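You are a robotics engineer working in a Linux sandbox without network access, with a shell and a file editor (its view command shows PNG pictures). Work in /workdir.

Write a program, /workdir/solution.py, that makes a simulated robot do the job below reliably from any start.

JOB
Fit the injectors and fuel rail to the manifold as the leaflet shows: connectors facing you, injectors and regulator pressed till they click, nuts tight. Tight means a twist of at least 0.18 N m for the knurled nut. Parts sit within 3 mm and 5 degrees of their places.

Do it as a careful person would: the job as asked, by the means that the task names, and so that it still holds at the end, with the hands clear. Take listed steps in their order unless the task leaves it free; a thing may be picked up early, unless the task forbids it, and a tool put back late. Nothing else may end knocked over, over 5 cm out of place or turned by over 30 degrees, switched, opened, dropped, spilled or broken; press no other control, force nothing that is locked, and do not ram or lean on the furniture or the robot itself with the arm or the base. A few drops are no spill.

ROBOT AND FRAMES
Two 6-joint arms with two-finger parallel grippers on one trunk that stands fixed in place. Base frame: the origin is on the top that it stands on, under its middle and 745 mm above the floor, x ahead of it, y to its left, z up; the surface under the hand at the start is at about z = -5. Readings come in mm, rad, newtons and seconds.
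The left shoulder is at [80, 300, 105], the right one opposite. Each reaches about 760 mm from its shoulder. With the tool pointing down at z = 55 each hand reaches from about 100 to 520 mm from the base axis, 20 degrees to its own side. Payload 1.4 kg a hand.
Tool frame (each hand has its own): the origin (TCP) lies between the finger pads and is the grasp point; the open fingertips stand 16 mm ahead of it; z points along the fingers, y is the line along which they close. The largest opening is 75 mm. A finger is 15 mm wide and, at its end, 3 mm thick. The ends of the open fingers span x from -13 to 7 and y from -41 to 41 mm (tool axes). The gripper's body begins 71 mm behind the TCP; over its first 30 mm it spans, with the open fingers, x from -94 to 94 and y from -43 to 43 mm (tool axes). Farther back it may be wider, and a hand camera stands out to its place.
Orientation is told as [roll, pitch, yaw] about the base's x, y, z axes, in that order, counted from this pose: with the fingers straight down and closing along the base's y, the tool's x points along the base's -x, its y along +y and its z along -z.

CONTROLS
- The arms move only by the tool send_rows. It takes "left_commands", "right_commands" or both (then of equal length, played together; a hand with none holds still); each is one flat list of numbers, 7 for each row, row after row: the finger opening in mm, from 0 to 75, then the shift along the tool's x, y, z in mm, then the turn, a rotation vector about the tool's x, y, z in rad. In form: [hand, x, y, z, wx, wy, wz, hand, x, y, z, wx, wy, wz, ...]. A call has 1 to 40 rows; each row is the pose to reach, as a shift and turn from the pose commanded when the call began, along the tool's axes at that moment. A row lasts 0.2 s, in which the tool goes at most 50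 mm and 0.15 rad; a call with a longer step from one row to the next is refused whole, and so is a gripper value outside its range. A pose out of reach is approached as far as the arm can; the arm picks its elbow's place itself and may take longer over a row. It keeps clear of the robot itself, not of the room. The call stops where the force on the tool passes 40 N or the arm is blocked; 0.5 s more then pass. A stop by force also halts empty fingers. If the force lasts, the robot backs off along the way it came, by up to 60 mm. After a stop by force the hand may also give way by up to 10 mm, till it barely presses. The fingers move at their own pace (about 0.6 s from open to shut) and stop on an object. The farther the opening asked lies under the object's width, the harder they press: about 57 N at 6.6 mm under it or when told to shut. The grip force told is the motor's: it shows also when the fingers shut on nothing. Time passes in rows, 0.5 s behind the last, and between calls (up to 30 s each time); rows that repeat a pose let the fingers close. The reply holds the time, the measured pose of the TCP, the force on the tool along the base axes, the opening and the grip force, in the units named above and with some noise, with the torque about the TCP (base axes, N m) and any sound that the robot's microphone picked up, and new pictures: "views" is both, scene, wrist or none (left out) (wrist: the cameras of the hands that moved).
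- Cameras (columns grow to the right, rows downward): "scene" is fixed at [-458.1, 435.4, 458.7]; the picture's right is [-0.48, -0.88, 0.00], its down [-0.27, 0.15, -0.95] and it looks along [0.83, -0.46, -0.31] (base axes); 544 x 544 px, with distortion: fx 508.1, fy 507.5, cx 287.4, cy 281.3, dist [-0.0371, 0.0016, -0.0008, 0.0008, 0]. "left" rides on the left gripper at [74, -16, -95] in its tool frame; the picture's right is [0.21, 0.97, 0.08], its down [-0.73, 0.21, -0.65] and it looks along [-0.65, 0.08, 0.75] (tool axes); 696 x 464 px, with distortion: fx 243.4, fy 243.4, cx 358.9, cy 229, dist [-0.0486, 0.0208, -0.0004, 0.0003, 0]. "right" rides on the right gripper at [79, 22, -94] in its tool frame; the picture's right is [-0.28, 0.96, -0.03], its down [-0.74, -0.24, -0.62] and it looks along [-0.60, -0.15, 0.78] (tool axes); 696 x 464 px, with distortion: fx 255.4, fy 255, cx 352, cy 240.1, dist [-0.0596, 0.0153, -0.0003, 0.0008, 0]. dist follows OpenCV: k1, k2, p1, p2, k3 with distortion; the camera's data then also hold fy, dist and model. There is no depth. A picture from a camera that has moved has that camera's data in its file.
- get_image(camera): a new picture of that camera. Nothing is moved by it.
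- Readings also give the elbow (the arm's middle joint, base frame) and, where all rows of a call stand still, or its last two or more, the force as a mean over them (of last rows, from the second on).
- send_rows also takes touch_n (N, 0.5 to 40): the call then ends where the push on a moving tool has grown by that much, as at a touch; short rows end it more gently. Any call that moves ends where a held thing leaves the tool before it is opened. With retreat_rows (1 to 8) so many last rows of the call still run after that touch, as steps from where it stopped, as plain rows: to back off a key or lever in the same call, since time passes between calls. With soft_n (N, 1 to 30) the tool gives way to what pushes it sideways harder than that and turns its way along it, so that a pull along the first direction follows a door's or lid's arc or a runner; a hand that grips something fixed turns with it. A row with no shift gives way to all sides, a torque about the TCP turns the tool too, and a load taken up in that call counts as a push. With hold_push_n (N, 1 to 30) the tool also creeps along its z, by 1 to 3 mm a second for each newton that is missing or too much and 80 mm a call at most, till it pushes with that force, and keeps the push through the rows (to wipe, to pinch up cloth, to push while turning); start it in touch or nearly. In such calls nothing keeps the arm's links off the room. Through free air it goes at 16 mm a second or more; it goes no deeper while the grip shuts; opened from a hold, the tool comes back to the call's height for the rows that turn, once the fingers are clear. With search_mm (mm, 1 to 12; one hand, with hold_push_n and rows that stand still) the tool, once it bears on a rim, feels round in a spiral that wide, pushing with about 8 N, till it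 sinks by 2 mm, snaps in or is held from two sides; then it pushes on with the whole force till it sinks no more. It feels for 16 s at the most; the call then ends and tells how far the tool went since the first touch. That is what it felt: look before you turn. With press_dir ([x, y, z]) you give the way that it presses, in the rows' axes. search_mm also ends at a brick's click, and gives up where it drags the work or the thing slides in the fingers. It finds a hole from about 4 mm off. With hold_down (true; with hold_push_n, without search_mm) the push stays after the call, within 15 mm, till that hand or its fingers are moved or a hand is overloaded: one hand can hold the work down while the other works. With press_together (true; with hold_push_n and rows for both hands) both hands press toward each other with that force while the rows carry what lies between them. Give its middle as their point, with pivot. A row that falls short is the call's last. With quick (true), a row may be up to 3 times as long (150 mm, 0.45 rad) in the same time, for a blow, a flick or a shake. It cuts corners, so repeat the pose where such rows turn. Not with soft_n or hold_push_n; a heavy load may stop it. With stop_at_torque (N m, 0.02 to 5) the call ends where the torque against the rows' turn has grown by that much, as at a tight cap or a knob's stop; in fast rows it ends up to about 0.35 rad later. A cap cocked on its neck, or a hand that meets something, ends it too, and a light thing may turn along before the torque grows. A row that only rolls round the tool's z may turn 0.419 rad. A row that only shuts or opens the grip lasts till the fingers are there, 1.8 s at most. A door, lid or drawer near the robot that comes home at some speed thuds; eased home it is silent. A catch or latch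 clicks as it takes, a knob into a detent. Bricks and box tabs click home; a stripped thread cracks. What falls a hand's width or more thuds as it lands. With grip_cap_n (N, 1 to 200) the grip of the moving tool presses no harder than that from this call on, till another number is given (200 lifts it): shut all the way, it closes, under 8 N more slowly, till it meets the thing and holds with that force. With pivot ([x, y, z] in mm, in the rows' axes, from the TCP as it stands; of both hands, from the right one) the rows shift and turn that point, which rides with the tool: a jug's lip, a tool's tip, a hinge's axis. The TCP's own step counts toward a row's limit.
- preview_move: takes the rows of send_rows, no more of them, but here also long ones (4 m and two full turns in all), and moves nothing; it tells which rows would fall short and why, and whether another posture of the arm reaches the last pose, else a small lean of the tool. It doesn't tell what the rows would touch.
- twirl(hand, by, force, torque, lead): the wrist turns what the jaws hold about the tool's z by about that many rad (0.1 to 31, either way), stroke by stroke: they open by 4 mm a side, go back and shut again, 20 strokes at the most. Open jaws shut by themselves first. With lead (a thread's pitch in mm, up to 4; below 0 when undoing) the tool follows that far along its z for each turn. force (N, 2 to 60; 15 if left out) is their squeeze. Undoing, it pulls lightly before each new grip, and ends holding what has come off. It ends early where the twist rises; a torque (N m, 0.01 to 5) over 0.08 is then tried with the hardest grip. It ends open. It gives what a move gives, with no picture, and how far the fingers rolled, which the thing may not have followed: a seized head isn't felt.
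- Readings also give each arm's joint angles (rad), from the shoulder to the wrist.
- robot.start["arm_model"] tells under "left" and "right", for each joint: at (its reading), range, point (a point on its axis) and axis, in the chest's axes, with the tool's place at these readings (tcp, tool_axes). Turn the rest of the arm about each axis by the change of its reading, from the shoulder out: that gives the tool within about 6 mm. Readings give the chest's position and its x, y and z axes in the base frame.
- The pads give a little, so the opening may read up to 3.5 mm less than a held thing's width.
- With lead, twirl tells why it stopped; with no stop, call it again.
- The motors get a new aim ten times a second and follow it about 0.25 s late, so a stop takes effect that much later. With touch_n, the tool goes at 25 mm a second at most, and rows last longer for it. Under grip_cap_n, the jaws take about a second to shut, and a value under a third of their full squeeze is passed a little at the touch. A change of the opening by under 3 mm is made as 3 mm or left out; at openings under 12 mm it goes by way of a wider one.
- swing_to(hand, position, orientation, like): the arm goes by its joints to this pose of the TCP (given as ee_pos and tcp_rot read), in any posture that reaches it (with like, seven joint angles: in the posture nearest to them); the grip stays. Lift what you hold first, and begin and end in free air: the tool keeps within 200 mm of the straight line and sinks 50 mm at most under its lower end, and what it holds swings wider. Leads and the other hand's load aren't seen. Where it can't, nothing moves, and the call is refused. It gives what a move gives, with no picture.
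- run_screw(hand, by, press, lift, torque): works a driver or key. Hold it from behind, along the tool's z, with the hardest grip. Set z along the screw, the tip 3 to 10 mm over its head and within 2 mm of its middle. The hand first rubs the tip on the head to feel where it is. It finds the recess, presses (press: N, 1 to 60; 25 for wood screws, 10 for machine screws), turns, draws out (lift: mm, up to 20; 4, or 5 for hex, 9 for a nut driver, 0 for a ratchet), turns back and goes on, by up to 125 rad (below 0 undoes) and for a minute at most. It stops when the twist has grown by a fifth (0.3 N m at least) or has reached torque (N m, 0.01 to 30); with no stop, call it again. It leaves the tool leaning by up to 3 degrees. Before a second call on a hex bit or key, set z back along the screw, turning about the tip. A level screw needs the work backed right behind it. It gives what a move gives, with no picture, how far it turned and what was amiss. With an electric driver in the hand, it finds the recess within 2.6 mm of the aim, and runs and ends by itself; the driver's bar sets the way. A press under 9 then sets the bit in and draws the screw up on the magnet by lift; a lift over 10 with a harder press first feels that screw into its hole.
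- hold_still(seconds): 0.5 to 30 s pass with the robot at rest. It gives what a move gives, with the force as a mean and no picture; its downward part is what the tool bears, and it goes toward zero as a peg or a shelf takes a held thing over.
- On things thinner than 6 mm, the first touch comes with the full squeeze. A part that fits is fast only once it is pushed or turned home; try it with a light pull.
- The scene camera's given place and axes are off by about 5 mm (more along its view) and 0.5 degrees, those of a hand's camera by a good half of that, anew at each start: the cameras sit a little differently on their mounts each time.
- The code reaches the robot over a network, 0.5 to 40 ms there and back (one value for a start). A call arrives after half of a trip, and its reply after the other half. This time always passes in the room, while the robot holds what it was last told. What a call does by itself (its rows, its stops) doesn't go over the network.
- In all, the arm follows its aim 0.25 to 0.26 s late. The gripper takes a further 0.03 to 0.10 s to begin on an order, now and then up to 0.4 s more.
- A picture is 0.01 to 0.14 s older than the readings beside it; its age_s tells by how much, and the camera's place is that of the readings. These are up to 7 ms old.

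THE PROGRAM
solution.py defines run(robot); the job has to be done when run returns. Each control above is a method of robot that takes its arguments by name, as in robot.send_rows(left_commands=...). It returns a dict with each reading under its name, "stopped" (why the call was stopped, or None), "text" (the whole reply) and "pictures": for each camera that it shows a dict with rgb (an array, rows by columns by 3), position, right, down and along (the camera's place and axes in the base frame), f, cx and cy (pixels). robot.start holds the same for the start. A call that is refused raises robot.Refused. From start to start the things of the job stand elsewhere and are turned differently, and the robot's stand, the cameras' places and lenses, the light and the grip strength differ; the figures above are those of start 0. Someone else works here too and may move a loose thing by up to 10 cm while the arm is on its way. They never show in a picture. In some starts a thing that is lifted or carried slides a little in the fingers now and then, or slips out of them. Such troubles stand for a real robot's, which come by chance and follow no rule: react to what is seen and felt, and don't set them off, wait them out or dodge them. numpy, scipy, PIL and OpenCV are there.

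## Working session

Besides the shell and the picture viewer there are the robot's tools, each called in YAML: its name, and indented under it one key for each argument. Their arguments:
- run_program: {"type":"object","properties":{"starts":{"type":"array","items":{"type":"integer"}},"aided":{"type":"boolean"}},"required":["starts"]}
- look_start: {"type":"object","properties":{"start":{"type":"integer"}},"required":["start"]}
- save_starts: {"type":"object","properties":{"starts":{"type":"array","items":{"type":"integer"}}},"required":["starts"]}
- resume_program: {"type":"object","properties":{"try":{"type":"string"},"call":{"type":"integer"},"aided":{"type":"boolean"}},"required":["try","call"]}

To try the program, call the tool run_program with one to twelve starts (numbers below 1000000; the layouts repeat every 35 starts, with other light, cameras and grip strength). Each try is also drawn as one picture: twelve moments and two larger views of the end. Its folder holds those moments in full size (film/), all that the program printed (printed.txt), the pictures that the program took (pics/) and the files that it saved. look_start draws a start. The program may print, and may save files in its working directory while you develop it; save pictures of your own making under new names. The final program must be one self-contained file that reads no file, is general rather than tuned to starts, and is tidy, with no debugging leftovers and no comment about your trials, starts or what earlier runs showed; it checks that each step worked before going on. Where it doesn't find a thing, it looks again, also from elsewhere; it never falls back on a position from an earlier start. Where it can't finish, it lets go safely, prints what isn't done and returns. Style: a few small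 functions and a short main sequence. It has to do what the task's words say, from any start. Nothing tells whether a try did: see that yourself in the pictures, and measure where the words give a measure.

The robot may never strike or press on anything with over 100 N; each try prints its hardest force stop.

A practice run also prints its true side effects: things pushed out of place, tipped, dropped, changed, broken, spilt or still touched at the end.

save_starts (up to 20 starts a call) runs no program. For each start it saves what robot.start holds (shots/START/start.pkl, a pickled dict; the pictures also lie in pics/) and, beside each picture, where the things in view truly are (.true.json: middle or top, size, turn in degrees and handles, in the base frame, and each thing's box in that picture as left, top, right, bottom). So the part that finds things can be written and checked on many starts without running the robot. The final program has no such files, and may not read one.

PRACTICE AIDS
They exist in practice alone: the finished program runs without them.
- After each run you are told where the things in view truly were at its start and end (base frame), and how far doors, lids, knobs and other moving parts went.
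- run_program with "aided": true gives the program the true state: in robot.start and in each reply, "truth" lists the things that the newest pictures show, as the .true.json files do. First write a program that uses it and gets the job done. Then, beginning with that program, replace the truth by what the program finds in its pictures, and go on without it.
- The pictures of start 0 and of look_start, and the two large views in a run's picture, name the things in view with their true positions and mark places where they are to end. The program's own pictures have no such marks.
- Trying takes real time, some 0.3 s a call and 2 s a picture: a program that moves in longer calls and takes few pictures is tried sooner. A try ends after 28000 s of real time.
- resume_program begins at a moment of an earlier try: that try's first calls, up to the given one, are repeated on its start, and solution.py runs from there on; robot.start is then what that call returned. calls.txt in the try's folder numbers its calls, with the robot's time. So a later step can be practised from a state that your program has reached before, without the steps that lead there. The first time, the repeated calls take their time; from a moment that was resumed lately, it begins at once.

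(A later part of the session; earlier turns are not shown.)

```bash
cd /workdir && for s in 5 6 8 1 2 10; do echo "== $s"; ls -l --time-style=full-iso runs/034_start$s/out.txt | cut -c24-62; grep state runs/034_start$s/out.txt | tail -1; tail -n 2 runs/034_start$s/out.txt | cut -c1-150; done; N=50 W=150 A=700 ./lg 034_start12 'feel|press|MISHAP|plan|inspect' | head -26
```

```text
== 5
t 24914 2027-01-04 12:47:02.936240634 +
626 1235 == state mishap cpu 377 real 1420
757 1516   travel right 2 [0.04 0.44 1.7  0.37 2.25 0.8 ]
759 1520    nut [560.   460.    11.67] 0.89
== 6
t 31606 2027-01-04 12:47:01.824240581 +
786 1478 == state mishap cpu 259 real 1459
911 1714   travel right 2 [0.01 0.61 1.35 0.73 2.1  0.94]
914 1720   travel right 2 [-0.46  0.77  1.    1.2   1.2   1.95]
== 8
t 27130 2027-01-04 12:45:05.808235035 +
648 1282 == state mishap cpu 282 real 1265
771 1559   travel right 2 [-0.26  0.44  1.71  0.39  1.58 -1.71]
774 1565   travel right 2 [-0.26  0.94  0.71  1.34  1.68  1.99]
== 1
t 44166 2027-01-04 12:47:05.304240747 +
904 1490 == state mishap cpu 305 real 1682
904 1490 == state mishap cpu 305 real 1682
906 1492   travel right 1 [-0.31 -0.58  1.91  1.31  1.54  0.04]
== 2
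t 39811 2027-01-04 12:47:07.568240856 +
848 1313 == state seen nut cpu 274 real 1598
895 1382       s [ 0.01  0.26 -1.17] 25.5 26.9 [0.05, -0.01, 0.08]
902 1391       s [-0.15  1.11  0.22] 25.6 27.4 [-0.02, 0.0, 0.03]
== 10
t 41060 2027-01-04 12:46:59.885867746 +
873 1400 == state done rail cpu 308 real 1668
873 1400   inspect rail aside 0.9 height -0.2 tilt 1.2 yaw -0.4 False [([425.0, -66.0, 135.0], 'tilt', 2, 'yaw', -77.0, [109.0, 161.0])]
873 1400 == state done rail cpu 308 real 1668
700 1076 feel [0.07 0.6 4.26] -> [0.74 0.51 -0.32] seen [0.74 0.51 -0.32] [-1.3 -1.6 1.4] [([389 -154 87] tilt 3 yaw -116 [41 132])]
710 1084 feel [-0.13 0.3 4.48] -> [1.09 0.06 -4.01] seen [0.21 -3. -4.3 ] [-0.3 -0.3 1.3] [([389 -154 83] tilt 1 yaw -116 [38 128])]
721 1094 feel [-0.57 1.63 4.16] -> [1.24 0.45 -0.99] seen [1.24 0.45 -0.99] [-1.1 -1.4 2.8] [([389 -153 86] tilt 1 yaw -116 [41 132])]
729 1100 feel [-1.72 1.46 2.33] -> [0.88 1.98 0.27] seen [0.88 1.98 0.27] [-1.4 -1.5 2] [([390 -154 87] tilt 2 yaw -117 [42 133])]
737 1107 feel [-0.07 1.48 3.07] -> [1.03 1.13 0.37] seen [1.03 1.13 0.37] [-1.4 -1.3 2.6] [([390 -153 87] tilt 2 yaw -117 [42 133])]
745 1113 feel [0.53 -0.19 3.95] -> [1.6 -0.63 -1.21] seen [1.6 -0.63 -1.21] [-1.1 -1.3 2.8] [([390 -154 86] tilt 0 yaw -117 [41 131])]
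756 1127 feel [-0.09 -1.52 2.22] -> [2.73 0.6 0.4 ] seen [2.73 0.6 0.4 ] [-0.8 -1.5 1.9] [([390 -154 87] tilt 2 yaw -118 [42 133])]
765 1134 feel [0.45 2.46 4.45] -> [2.46 2.71 -0.09] seen [2.46 2.71 -0.09] [-1.8 -0.7 2.1] [([390 -151 88] tilt 2 yaw -118 [42 133])]
773 1140 feel [-0.81 0.39 1.5 ] -> [-0.06 1.45 -0.84] seen [-0.06 1.45 -0.84] [-0.6 -2.5 1.9] [([388 -153 86] tilt 2 yaw -118 [41 132])]
782 1146 feel [-1.79 1.12 3.05] -> [0.25 0.48 -1.35] seen [0.01 -0.17 -1.4 ] [-0.4 -1.9 1.4] [([388 -153 86] tilt 1 yaw -118 [40 131])]
783 1147 MISHAP the injector doesnt go in [set_in feel_in] [([370 -4 68] tilt 0 yaw -84 [23 113])]
796 1170 plan injector [448.47 269.03 9.42] direct 2.03 left hold 0 pitch 53 [392.74 -157.33 33.75]
823 1208 feel [-1.19 0.98 2.09] -> [0.12 -0.1 -3.42] seen [0.81 0.84 -3.27] [-0.2 -2.6 0.2] [([395 -150 84] tilt 0 yaw 178 [39 129])]
826 1216 press 8 [-2.39 -2.03 2.47] [-1.2 -0.3 9.2] False
838 1230 inspect injector aside 0.2 height 5.8 tilt 0.8 yaw -99 False [([394 -150 74] tilt 1 yaw 178 [29 119])]
855 1259 inspect injector aside 0.6 height 6.5 tilt 0.9 yaw -2.3 False [([387 -158 74] tilt 1 yaw -86 [29 120])]
864 1280 press 15 [-1.03 -1.44 -2.6 ] [0.7 0.1 15] True
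874 1296 inspect injector aside 0.5 height 0.3 tilt 0.6 yaw 0.9 True [([387 -158 68] tilt 1 yaw -83 [23 114])]
874 1296 plan injector [277.46 95.39 10.85] direct 1.05 right hold 0 pitch 45 [401.64 -234.07 33.71]
901 1346 feel [0.96 -0.44 2.69] -> [1.01 0.5 -0.25] seen [1.01 0.5 -0.25] [-0.2 -1.2 1.7] [([397 -232 86] tilt 3 yaw -107 [41 132])]
911 1353 feel [-1.25 0.5 2.18] -> [0.43 0.03 -3.69] seen [-0.07 -2.33 -3.47] [-1.9 -0.2 0.5] [([397 -232 83] tilt 1 yaw -108 [38 128])]
914 1362 press 8 [-0.04 -3.83 3.74] [-0.1 -1.5 10.4] False
926 1377 inspect injector aside 0.3 height 6.2 tilt 2.6 yaw -25.2 False [([396 -234 74] tilt 3 yaw -109 [28 120])]
938 1398 press 15 [0.53 -0.54 -0.49] [-1.3 -0.4 16.4] True
948 1412 inspect injector aside 0.7 height 0.3 tilt 1.5 yaw -1.2 True [([397 -235 68] tilt 1 yaw -84 [23 114])]
948 1412 plan rail [260.29 -139.24 21.88] direct 1.60 right hold 0 pitch 15 [388.08 -119.03 107.57]
```

```bash
cd /workdir && for s in 5 6 8; do echo "== $s"; N=60 W=150 ./lg 034_start$s 'TEST|MISHAP|ARRIVED|plan|!! .* [^N]|Error' | sed -E 's/np.float64//g; s/([0-9]\.[0-9])[0-9]{3,}/\1/g; s/\[drop_test[^]]*\]//; s/(plan [a-z]+) \[[^]]*\]/\1/; s/(pitch [-0-9]+).*/\1/; s/the (left|right) hand has lost its part/lost/'; done; for s in 1 2 10; do echo == $s; ./lg 034_start$s 'MISHAP|Error'; done
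```

```text
== 5
6 8 TEST rail 0
6 8 plan rail direct 2.06 left hold 0 pitch 22
22 34 MISHAP lost [play check] [([260 89 18] tilt 0 yaw -113 [-7 43])]
45 77 plan rail direct 1.76 left hold 0 pitch 15
63 105 ARRIVED rail ((5.9) (39.1) (0.0) (-0.0)) [(
77 131 TEST nut 1
77 131 plan nut direct 0.75 left hold 0 pitch -15
94 157 MISHAP lost [play check] [([460 412 1] tilt 180 yaw 139 [-7 9])]
117 197 plan nut relay 21.72 left hold 0 pitch -142
141 241 plan nut direct 7.58 right hold 0 pitch -53
147 258 MISHAP the nut has shifted [bring take] [([336 -304 7] tilt 90 yaw 8 [-10 23])]
147 258 plan nut direct 3.88 left hold 0 pitch 38
152 270 MISHAP the nut has shifted [bring take] [([336 -304 7] tilt 90 yaw 8 [-10 23])]
152 270 plan nut direct 8.53 right hold 0 pitch -53
172 308 ARRIVED nut ((6.9) (38.7) (0.0) (1.5)) [([4
172 308 TEST rail -0.7
172 308 plan rail direct 1.78 left hold 0 pitch 15
176 322 !! send_rows None left hand out of reach approached as far as the arm can: row 14 (row 14: the arm would meet the other arm; short by 4 mm and
176 322 MISHAP the left arm stopped: a row fell short [take approach travel glide play check] [([269 141 18] tilt 0 yaw 69 [-7 43])]
189 338 !! send_rows None heard: thud
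191 341 plan rail direct 2.71 left hold 0 pitch 15
208 364 MISHAP lost [play check] [([260 136 18] tilt 0 yaw 75 [-7 43])]
231 409 plan rail direct 2.66 left hold 0 pitch 22
249 442 ARRIVED rail ((20.7) (34.5) (0.1) (-0.0)) 
264 466 TEST spacer 0
264 466 plan spacer direct 3.73 left hold 0 pitch 45
282 503 MISHAP lost [play check] [([379 -153 2] tilt 90 yaw 29 [-11 16])]
420 781 plan spacer relay 0.05 right hold 0 pitch -15
441 838 plan spacer direct 2.87 left hold 0 pitch 53
460 868 ARRIVED spacer ((5.3) (115.2) (0.0) (-2.2)) [
473 898 TEST nut 1
473 898 plan nut direct 1.39 left hold 0 pitch -22
477 907 MISHAP the nut is gone [take] [([450 64 15] tilt 90 yaw 88 [-2 32])]
605 1176 plan nut direct 1.39 left hold 0 pitch -22
626 1235 MISHAP lost [play check] [([563 455 1] tilt 180 yaw 41 [-7 9])]
== 6
6 8 TEST rail 0
6 8 plan rail direct 2.21 right hold 0 pitch 15
22 33 MISHAP lost [play check] [([189 -181 24] tilt 90 yaw -90 [-3 52])]
157 318 plan rail relay 7.08 left hold 7 pitch -60
187 392 MISHAP the rail was left to rock [bring put_down] [([150 -191 24] tilt 90 yaw -42 [-3 52])]
207 433 plan rail relay 3.40 left hold 7 pitch -60
233 494 MISHAP the rail was left to rock [bring put_down] [([315 367 24] tilt 90 yaw -28 [-3 52])]
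251 530 plan rail relay 6.91 left hold 7 pitch -53
273 575 MISHAP the rail was left to rock [bring put_down] [([192 -129 23] tilt 0 yaw -53 [-2 47])]
293 617 MISHAP no hand can take the rail [bring plan] [([192 -129 23] tilt 0 yaw -53 [-2 47])]
293 617 MISHAP no hand can take the rail [bring plan] [([192 -129 23] tilt 0 yaw -53 [-2 47])]
293 617 MISHAP no hand can take the rail [bring plan] [([192 -129 23] tilt 0 yaw -53 [-2 47])]
422 890 plan rail direct 2.12 right hold 0 pitch 15
442 921 ARRIVED rail ((7.1) (39.9) (0.0) (0.0)) 
457 947 TEST nut 1
457 947 plan nut direct 1.40 right hold 0 pitch -22
475 974 MISHAP lost [play check] [([175 99 6] tilt 0 yaw 42 [-2 14])]
499 1028 plan nut direct 1.43 right hold 0 pitch -22
522 1068 ARRIVED nut ((3.7) (38.1) (0.0) (-0.1))
534 1088 TEST rail -0.7
534 1088 plan rail direct 1.89 right hold 0 pitch 15
549 1103 MISHAP lost [play check] [([218 -180 23] tilt 0 yaw 130 [-2 47])]
572 1143 plan rail direct 1.89 right hold 0 pitch 15
592 1186 ARRIVED rail ((10.4) (35.0) (0.0) (0.0)) [(
606 1205 TEST spacer 0
606 1205 plan spacer direct 0.35 right hold 0 pitch -30
622 1228 MISHAP lost [play check] [([419 -302 32] tilt 0 yaw 38 [-2 66])]
645 1268 plan spacer direct 0.35 right hold 0 pitch -30
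664 1293 ARRIVED spacer ((1.3) (119.1) (0.0) (2.4)) [
676 1311 TEST nut 1
676 1311 plan nut direct 0.65 right hold 0 pitch -15
693 1332 MISHAP lost [play check] [([211 -24 6] tilt 0 yaw -36 [-2 14])]
716 1369 plan nut direct 0.66 right hold 0 pitch -15
734 1396 ARRIVED nut ((4.2) (40.8) (0.0) (-2.2)) [(
748 1418 TEST rail 0
748 1418 plan rail direct 1.93 right hold 0 pitch 15
763 1433 MISHAP lost [play check] [([184 -222 24] tilt 90 yaw -50 [-3 52])]
786 1478 MISHAP no hand can take the rail [bring plan] [([184 -222 24] tilt 90 yaw -50 [-3 52])]
786 1478 MISHAP no hand can take the rail [bring plan] [([184 -222 24] tilt 90 yaw -50 [-3 52])]
786 1478 MISHAP no hand can take the rail [bring plan] [([184 -222 24] tilt 90 yaw -50 [-3 52])]
== 8
6 8 TEST rail 0
6 8 plan rail direct 2.55 left hold 0 pitch -30
25 37 MISHAP lost [play check] [([186 -111 25] tilt 0 yaw -67 [0 50])]
51 92 MISHAP no hand can take the rail [bring plan] [([186 -111 25] tilt 0 yaw -67 [0 50])]
51 92 MISHAP no hand can take the rail [bring plan] [([186 -111 25] tilt 0 yaw -67 [0 50])]
51 92 MISHAP no hand can take the rail [bring plan] [([186 -111 25] tilt 0 yaw -67 [0 50])]
181 346 plan rail direct 2.53 left hold 0 pitch -30
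202 394 ARRIVED rail ((4.2) (44.5) (0.0) (0.0)) [
216 414 TEST nut 1
216 414 plan nut direct 1.42 left hold 0 pitch -22
220 423 MISHAP the nut is gone [take] [([223 81 8] tilt 0 yaw -166 [0 16])]
238 457 plan nut direct 1.40 left hold 0 pitch -22
253 485 !! send_rows None heard: thud
255 489 MISHAP lost [play check] [([323 20 8] tilt 180 yaw -65 [0 16])]
278 530 plan nut relay 23.63 left hold 1 pitch -142
301 573 plan nut direct 5.75 right hold 0 pitch 45
307 593 MISHAP the nut has shifted [bring take] [([248 -82 14] tilt 90 yaw 44 [-5 32])]
307 593 plan nut direct 6.58 right hold 0 pitch 45
325 626 ARRIVED nut ((3.2) (44.9) (0.0) (0.9)) [(
325 626 TEST rail -0.7
325 626 plan rail direct 2.49 left hold 0 pitch -30
329 638 !! send_rows None left hand out of reach approached as far as the arm can: row 16 (row 16: the arm would meet the other arm; short by 27 mm an
329 638 MISHAP the left arm stopped: a row fell short [take approach travel glide play check] [([191 -225 25] tilt 0 yaw -88 [0 50])]
330 639 !! send_rows None right hand out of reach approached as far as the arm can: row 1 (row 1: the arm would meet the other arm; short by 4 mm and 
333 641 !! send_rows None heard: thud
335 643 !! send_rows None right hand out of reach approached as far as the arm can: row 1 (row 1: the arm would meet the other arm; short by 8 mm and 
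355 685 plan rail direct 3.54 left hold 0 pitch -30
376 715 MISHAP lost [play check] [([187 -214 25] tilt 0 yaw -86 [0 50])]
401 769 plan rail direct 3.36 left hold 0 pitch -30
424 812 ARRIVED rail ((0.5) (31.1) (0.0) (0.0))
438 832 TEST spacer 0
438 832 plan spacer direct 2.85 right hold 0 pitch 45
455 860 MISHAP lost [play check] [([347 -254 9] tilt 90 yaw 118 [-4 22])]
590 1123 plan spacer direct 2.86 right hold 0 pitch 45
608 1183 ARRIVED spacer ((3.5) (116.4) (0.0) (-2.3)
621 1207 TEST nut 1
621 1207 plan nut direct 3.91 left hold 0 pitch -38
627 1218 MISHAP the nut is gone [take] [([409 -33 52] tilt 180 yaw -13 [44 60])]
645 1251 plan nut relay 0.00 left hold 0 pitch 0
648 1282 MISHAP the nut is gone [take] [([409 -33 52] tilt 180 yaw -13 [44 60])]
== 1
605 954 MISHAP the right arm stopped: a row fell short [set_in bring take approach travel glide play check] [([144 318 5] tilt 90 yaw 10 [-6 17])]
607 956 MISHAP the right arm stopped: a row fell short [set_in bring take approach travel glide play check] [([144 318 5] tilt 90 yaw 10 [-6 17])]
609 958 MISHAP the right arm stopped: a row fell short [set_in bring take approach travel glide play check] [([144 318 5] tilt 90 yaw 10 [-6 17])]
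741 1282 MISHAP the right arm stopped: a row fell short [set_in bring take approach travel glide play check] [([144 318 5] tilt 90 yaw 10 [-6 17])]
743 1284 MISHAP the right arm stopped: a row fell short [set_in bring take approach travel glide play check] [([144 318 5] tilt 90 yaw 10 [-6 17])]
759 1312 MISHAP the left arm stopped: stopped in row 11 (left hand): the held thing left the tool
904 1490 MISHAP the injector doesnt go in [set_in feel_in] [([336 84 75] tilt 0 yaw -79 [29 121])]
== 2
371 579 MISHAP the injector has shifted [set_in bring take] [([382 -10 14] tilt 90 yaw 98 [0 28])]
401 623 MISHAP the right arm stopped: a row fell short [set_in bring take settle trace play check] [([228 121 7] tilt 90 yaw -101 [-5 19])]
567 877 MISHAP the injector has shifted [set_in bring take] [([382 -10 14] tilt 90 yaw 98 [0 28])]
== 10
254 430 MISHAP the seal is not where it was put [inspect] [([420 -106 47] tilt 0 yaw 87 [41 52])]
```

```bash
cd /workdir && ls && wc -l src/*
```

```text
a1.py
a10.py
a11.py
a12.py
a13.py
a14.py
a15.py
a16.py
a17.py
a18.py
a19.py
a2.py
a20.py
a21.py
a3.py
a4.py
a5.py
a6.py
a7.py
a8.py
a9.py
build.py
c1.py
cal_test.py
d1.py
d2.py
d3.py
d4.py
dbg.py
design.py
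dev.py
e.py
e1.py
e2.py
e3.py
e4.py
e5.py
e6.py
e7.py
ed.py
err1.py
f1.py
fitkin.py
g1.py
g2.py
g3.py
g4.py
k1.py
k2.py
kin.py
l1.py
lg
m1.py
m2.py
m3.py
m4.py
m5.py
mont.py
o1.py
oldfit.py
p1.py
p10.py
p11.py
p12.py
p13.py
p14.py
p2.py
p3.py
p4.py
p4defs.py
p4m.py
p5.py
p6.py
p7.py
p8.py
p9.py
pd.py
pf.py
pfit.py
pg.py
pics
probe_lib.py
recal.py
runs
sfm.py
shots
solution.py
src
st
st_old
start0
sv
t1.py
t2.py
tri.py
v
vis0.py
vw.py
w1.py
   81 src/a_geom.py
   63 src/b_kin.py
  271 src/c_arm.py
  105 src/d_cal.py
  119 src/e_shape.py
   43 src/f_models.py
   83 src/g_fit.py
  319 src/h_find.py
  104 src/i_move.py
  156 src/j_bench.py
  218 src/k_grip.py
  278 src/l_job.py
 1840 total
```

```bash
cd /workdir && cat src/l_job.py
```

```text
# ---------------------------------------------------------------- fitting the parts

# Heights in the manifold's drawing: of the seat's rim, below which the part has entered, and of its end place;
# then how far off the middle it may be when it has entered, and the push with which it is set in.
Seat = collections.namedtuple("Seat", "rim entered end play push")
SEATS = {"seal": Seat(4, 6, 0, 1.6, 0), "spacer": Seat(STUD_TOP, 93, 4, 3, 1), "injector": Seat(9.6, 7.3, -8.8, 2.5, 8),
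         "rail": Seat(STUD_TOP - 6, 87, RAIL_HEIGHT, 3, 10), "nut": Seat(STUD_TOP, 95, 74, 2, 2), "regulator": Seat(110, 111, 100, 1.4, 9)}
TIGHT = 0.32


def offset(site, t):
    """How far a pose is off a site: sideways, upward, by tilt and by turn."""
    local = inverse(site) @ t
    return norm(local[:2, 3]), local[2, 3], np.arccos(min(local[2, 2], 1)), np.arctan2(local[1, 0], local[0, 0])


def inspect(bench, arm, thing):
    """Measures with both cameras where a thing is on the manifold."""
    pictures = bench.view([arm, bench.other(arm)], apply(thing.pose, thing.kind.shape.skin(7)), thing)
    if not bench.refit(thing, [bench.register(picture) for picture in pictures], tumbled=True):
        raise Moved(f"the {thing.kind.name} is not where it was put")


def watch(bench, arm):
    """Brings the other hand's camera to where it sees the held thing, from another side than this hand's."""
    points = apply(arm.held, arm.part.kind.shape.skin(7) * [1.15, 1.15, 1])
    bench.view([bench.other(arm)], points[points[:, 2] < np.median(points[:, 2])], arm.part,
               apply(arm.tool, [arm.mount[:3, 3], 999 * Y]))


def feel_in(bench, arm, goal, seat):
    """Lowers the held thing into the mouth of its seat; if it lands on the rim, measures and tries again."""
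    rim, entered = (np.array(seat[:2]) - seat.end) * bench.scale
    for attempt in range(12):
        if arm.settle(shifted(goal, (rim + 9) * Z) @ inverse(arm.grip), 2, arm.grip[:3, 3], 7) > 5:
            break
        if attempt % 4 == 0:
            watch(bench, arm)
        sight(bench, arm)
        if not attempt: save_state(bench, 'over ' + arm.part.kind.name)  # DBG
        tool = shifted(goal, RANDOM.normal(size=3) * [1, 1, 0] * min(0.15 * attempt, 0.8)) @ inverse(arm.grip)
        arm.settle(shifted(tool, (rim + 3.5) * Z), 1.1, arm.grip[:3, 3], 3, 3)
        before = (arm.held - goal)[:3, 3] - rim * Z  # DBG
        arm.trace(shifted(tool, (entered - 4) * Z), speed=1.5)
        felt = (arm.held - goal)[:3, 3] - rim * Z  # DBG
        if seat.push and offset(goal, arm.held)[1] < entered + 1:
            sight(bench, arm)
        aside, height, _, _ = offset(goal, arm.held)
        log('    feel', before, '->', felt, 'seen', (arm.held - goal)[:3, 3] - rim * Z, arm.reply[arm.name + '_ft_force'], true(arm.part, arm))  # DBG
        if aside < seat.play and height < entered:
            return
        arm.rise(rim + 6 - height)
    raise Mishap(f"the {arm.part.kind.name} doesn't go in")


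def press(arm, force, point, tool=None):
    """Goes down to a tool pose while it presses at a point, and eases off again. Tells whether it clicked."""
    tool = arm.tool if tool is None else tool
    arm.trace(shifted(tool, -Z), speed=(norm((tool - arm.tool)[:3, 3]) + 1) / 12, lean=arm.lean(-force * Z, point))
    clicked = arm.heard_click()
    log('    press', force, (arm.tool - tool)[:3, 3], arm.reply[arm.name + '_ft_force'], clicked)  # DBG
    arm.play(np.linspace(arm.aim, arm.motors + arm.bias, 5)[1:])
    return clicked or arm.heard_click()


def set_in(bench, thing, site):
    """Brings a thing to its site and sets it in far enough to stay there."""
    seat = SEATS[thing.kind.name]
    arm, goal = bring(bench, thing, site, (seat.rim - seat.end) * bench.scale + 18)
    for _ in range(4):
        feel_in(bench, arm, goal, seat)
        if seat.push:
            bench.park(bench.other(arm))
            thing.fast = press(arm, seat.push, goal[:3, 3], goal @ inverse(arm.grip))
        if not seat.push or thing.fast or offset(site, arm.held)[1] < (seat.rim - 2.5 - seat.end) * bench.scale:
            let_go(arm)
            return arm
    raise Mishap(f"the {thing.kind.name} can't be pushed in")


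def reach(bench, thing, force=0.0, turn=0.0):
    """Brings a hand over a thing that it can press with the force and turn. Returns arm, hold, tool and possible turn."""
    ways, step = [], YAWS[1] * np.sign(turn)
    for arm in bench.arms:
        transfer = Transfer(bench, arm, thing, thing.pose)
        q = np.nan_to_num(arm.joints_for(thing.pose @ transfer.grips.tools))
        lean = -force * arm.jacobian(q, thing.middle)[..., 2, :] / STIFFNESS / 1000
        costs = worst = transfer.taking + 3 * norm(lean) + 30 * np.maximum(0.02 - arm.margin(q + lean), 0)
        for count in range(min(int(np.ceil(abs(turn) / YAWS[1])), 28) + 1):
            worst = np.maximum(worst, np.roll(costs, -count * int(np.sign(turn)), -1))
            total = worst + norm((q - arm.joints) * LEVERS) / 1000 + 3 * max(abs(turn) - abs(count * step), 0)
            best = np.unravel_index(total.argmin(), total.shape)
            ways.append((total[best], arm, best[0], transfer.grips.tools[best], min(turn, count * step, key=abs)))
    cost, arm, hold, tool, turn = min(ways, key=lambda way: way[0])
    if np.isinf(cost):
        raise Mishap(f"no hand can get at the {thing.kind.name}")
    log('  reach', thing.kind.name, '%.2f' % cost, arm.name, 'hold', hold, 'pitch %.0f' % np.degrees(np.arctan2(tool[2, 0], -tool[2, 2])), 'turn %.0f' % np.degrees(turn))  # DBG
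    bench.approach(arm, thing.pose @ tool, HOVER, grips_for(thing.kind, bench.scale).openings[hold])
    bench.register(arm.look())
    return arm, hold, tool, turn


def push_seal(bench, thing, site):
    """Pushes a seal that lies on its ring down into it, with the fingertips."""
    thing.pose = shifted(site, 3 * Z)
    arm, _, tool, _ = reach(bench, thing, 20)
    arm.opening = 4
    arm.settle(shifted(thing.pose @ tool, 11 * Z), 1.2)
    press(arm, 18, thing.middle, thing.pose @ tool)
    thing.pose = shifted(site, Z)
    arm.rise(HOVER)
    return arm


def close_on(bench, thing, site, force, turn):
    """Grips a thing that stands in its seat. Returns the arm, its pose with the thing upright, and the possible turn."""
    leaning, (_, height, _, yaw) = thing.pose, offset(site, thing.pose)
    thing.pose = site @ pose(height * Z, about(Z, yaw))
    arm, _, tool, turn = reach(bench, thing, force, turn)
    near = pose((leaning @ tool)[:3, 3], (thing.pose @ tool)[:3, :3])
    arm.settle(shifted(near, 20 * Z), 1.5)
    arm.settle(near, 1.5, tries=2, speed=5)
    arm.set_jaws(0)
    return arm, thing.pose @ tool, turn


def swivel(arm, tool, site, first, last):
    """Takes the hand round a site's axis, between two angles counted from a tool pose."""
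    angles = np.linspace(first, last, 2 + int(abs(last - first) / 0.12))[1:]
    tools = site @ pose(axes=about(Z, angles)) @ inverse(site) @ tool
    arm.trace(*tools, speed=44)
    return tools[-1]


def click_in(bench, thing, site):
    """Turns a thing in its seat the right way round, and then presses it till it clicks."""
    _, height, _, yaw = offset(site, thing.pose)
    wanted, home = 0 if thing.kind.round or abs(yaw) < 0.03 else -yaw, thing.fast and height < 1.5
    arm, tool, turn = close_on(bench, thing, site, 0 if home else 28, wanted)
    if turn:
        tool = swivel(arm, tool, site, 0, turn)
        thing.pose = thing.pose @ pose(axes=about(Z, turn))
    if turn == wanted and not home:
        thing.fast = any(press(arm, force, site[:3, 3], shifted(tool, -height * Z)) for force in (15, 22, 28, 34)) or thing.fast
        thing.pose = shifted(thing.pose, -height * Z)
    arm.set_jaws(arm.width + 14)
    arm.rise(HOVER)
    return arm


def widest_stroke(bench, arm, nut):
    """The widest turn that an arm can give a nut in one go, and the tool pose midway through it."""
    step, width = np.radians(2.5), grips_for(nut.kind, bench.scale).widths[0]
    yaws, pitches = step * np.arange(-72, 72), step * np.arange(-18, 4)[:, None]
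    tools = nut.pose @ pose(8.5 * bench.scale * Z, about(Z, yaws) @ about(Y, pitches) @ DOWN) @ pose([-0.5, 0, -16])
    runs = 1 * np.isfinite(tool_costs(arm, tools, width, width + 6, sum(bench.screens(nut), Shape()), 8))
    for k in range(1, len(yaws)):
        runs[:, k] *= runs[:, k - 1] + 1
    pitch, last = np.unravel_index((runs - 7 * abs(pitches)).argmax(), runs.shape)
    return step * (runs[pitch, last] - 1), arm, tools[pitch, last - runs[pitch, last] // 2]


def screw_down(bench, nut, site):
    """Runs a nut some turns down its stud, in short strokes beside the rail, or until it is tight."""
    height, width = offset(site, nut.pose)[1], grips_for(nut.kind, bench.scale).widths[0]
    nut.pose = shifted(site, max(height - 4, -1) * Z)
    stroke, arm, tool = max((widest_stroke(bench, arm, nut) for arm in bench.arms), key=lambda way: way[0])
    if stroke < 0.15:
        raise Mishap("no hand can turn the nut")
    log('  stroke %.1f' % height, arm.name, np.degrees([stroke, np.arccos(-tool[2, 2])]))  # DBG
    bench.approach(arm, tool, 35, width + 7)
    bench.register(arm.look())
    above, angle = arm.within_reach(shifted(tool, 8 * Z) @ pose(-6 * Z)), 0
    arm.settle(above, 1.5)
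    arm.settle(tool, 1.5, tries=2, speed=5)
    for _ in range(int(22 / stroke)):
        arm.learn(swivel(arm, tool, site, angle, stroke / 2), 0.25)
        miss = arm.tool[:3, 3] + 16 * arm.tool[:3, 2] - tool[:3, 3] - 16 * tool[:3, 2]  # DBG
        arm.set_jaws(0, 30 if height > 6.5 else 200)
        angle = stroke * RANDOM.uniform(-0.15, 0.2)
        swivel(arm, tool, site, stroke / 2, angle)
        nut.fast = arm.width > width - 5 and arm.reply[arm.name + "_torque"][2] > TIGHT
        log('      s', miss, arm.width, arm.reply[arm.name + '_finger_force'], arm.reply[arm.name + '_torque'])  # DBG
        if not nut.fast:
            swivel(arm, tool, site, angle, angle := -stroke / 2)
        arm.set_jaws(width + 6)
        if nut.fast:
            break
    swivel(arm, tool, site, angle, 0)
    arm.trace(above, arm.within_reach(shifted(above, 20 * Z)))
    return arm


def recover(bench, thing, mishap):
    """Puts back what a hand still holds, gets the hands clear, and looks for a thing that is lost."""
    log('MISHAP', mishap, [f.name for f in traceback.extract_tb(mishap.__traceback__)][1:], true(thing))  # DBG
    save_state(bench, 'mishap')  # DBG
    thing.mishaps += 1
    lost = isinstance(mishap, Moved) or any(arm.part and arm.width < 4 for arm in bench.arms)
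    if bench.latest and not lost and not isinstance(mishap, Hemmed):
        bench.latest[0].shunned.append(bench.latest[1])
    for arm in bench.arms:
        with contextlib.suppress(Mishap):
            if arm.part and arm.width > 4:
                arm.rise(HOVER)
                put_down(bench, arm, arm.part.pose)
        with contextlib.suppress(Mishap):
            if arm.part:
                lost = True
                let_go(arm)
            elif min(clearance(arm, arm.joints[None], arm.width, sum(bench.screens(), Shape()))) < 10:
                arm.set_jaws(arm.width + 8)
                arm.rise(HOVER)
    if lost or thing.mishaps % 3 == 0:
        bench.find_again(thing)


def in_the_way(bench, thing, site, hemmed):
    """The nearest other loose part that lies at the site or, if the thing is hemmed in, beside it."""
    room = thing.shape if hemmed else thing.kind.shape.moved(site)
    gaps = {other: room.gap(apply(other.pose, other.kind.skin), 60).min() for other in bench.things
            if other is not thing and not other.fitted and other.kind.name in SEATS}
    return min((other for other in gaps if gaps[other] < (60 if hemmed else 15)),
               key=lambda other: gaps[other] + 25 * other.mishaps, default=None)


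def sits(thing, site):
    aside, height, tilt, yaw = offset(site, thing.pose)
    log('  inspect', thing.kind.name, 'aside %.1f height %.1f tilt %.1f yaw %.1f' % (aside, height, 57.3 * tilt, 57.3 * yaw), thing.fast, true(thing))  # DBG
    near = abs(height) < 2.8 if thing.fast else abs(height) < 1.5 and thing.kind.name in ("seal", "spacer", "rail")
    return near and aside < 2.5 and tilt < 0.07 and (thing.kind.round or abs(yaw) < 0.045)


def install(bench, name, at, finish):
    """Works at one site until a part is seen to sit there as it should."""
    seat, hemmed, entered = SEATS[name], None, False
    site = bench.site(at, seat.end)
    for arm in bench.arms:
        arm.shunned.clear()
    for _ in range(24):
        thing = min(bench.loose(name), key=lambda thing: (way := norm((thing.pose - site)[:3, 3])) + 200 * thing.mishaps * (way > 20))
        aside, height, tilt, _ = offset(site, thing.pose)
        entered = (aside < (9 if thing.fast else 4 if seat.push else 3) and tilt < (0.2 if entered else 0.42)
                   and height < (seat.entered - seat.end) * bench.scale + 1)
        blocker = None if entered else in_the_way(bench, thing, site, hemmed is thing)
        try:
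            if blocker:
                set_aside(bench, blocker)
            else:
                inspect(bench, (finish if entered else set_in)(bench, thing, site), thing)
                thing.fitted = sits(thing, site)
                save_state(bench, ('done ' if thing.fitted else 'seen ') + name)  # DBG
            hemmed = None
        except Mishap as mishap:
            hemmed = thing if isinstance(mishap, Hemmed) else None
            recover(bench, blocker or thing, mishap)
        if thing.fitted:
            return
    raise Mishap(f"a {name} could not be fitted")


STEPS = [("seal", PORTS, push_seal), ("spacer", STUDS, set_in), ("injector", PORTS, click_in), ("rail", [(0, 0)], click_in),
         ("nut", STUDS, screw_down), ("regulator", [SOCKET], click_in)]


def run(robot):
    left, bench = [(name, at, finish) for name, sites, finish in STEPS for at in sites], None
    try:
        bench = Bench([Arm(robot, name) for name in ("left", "right")])
        while left:
            install(bench, *left[0])
            del left[0]
    except Mishap as mishap:
        print(f"Stopped, as {mishap}. Not fitted: {', '.join(step[0] for step in left)}.")
    for arm in bench.arms if bench else ():
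        bench.park(arm)
```

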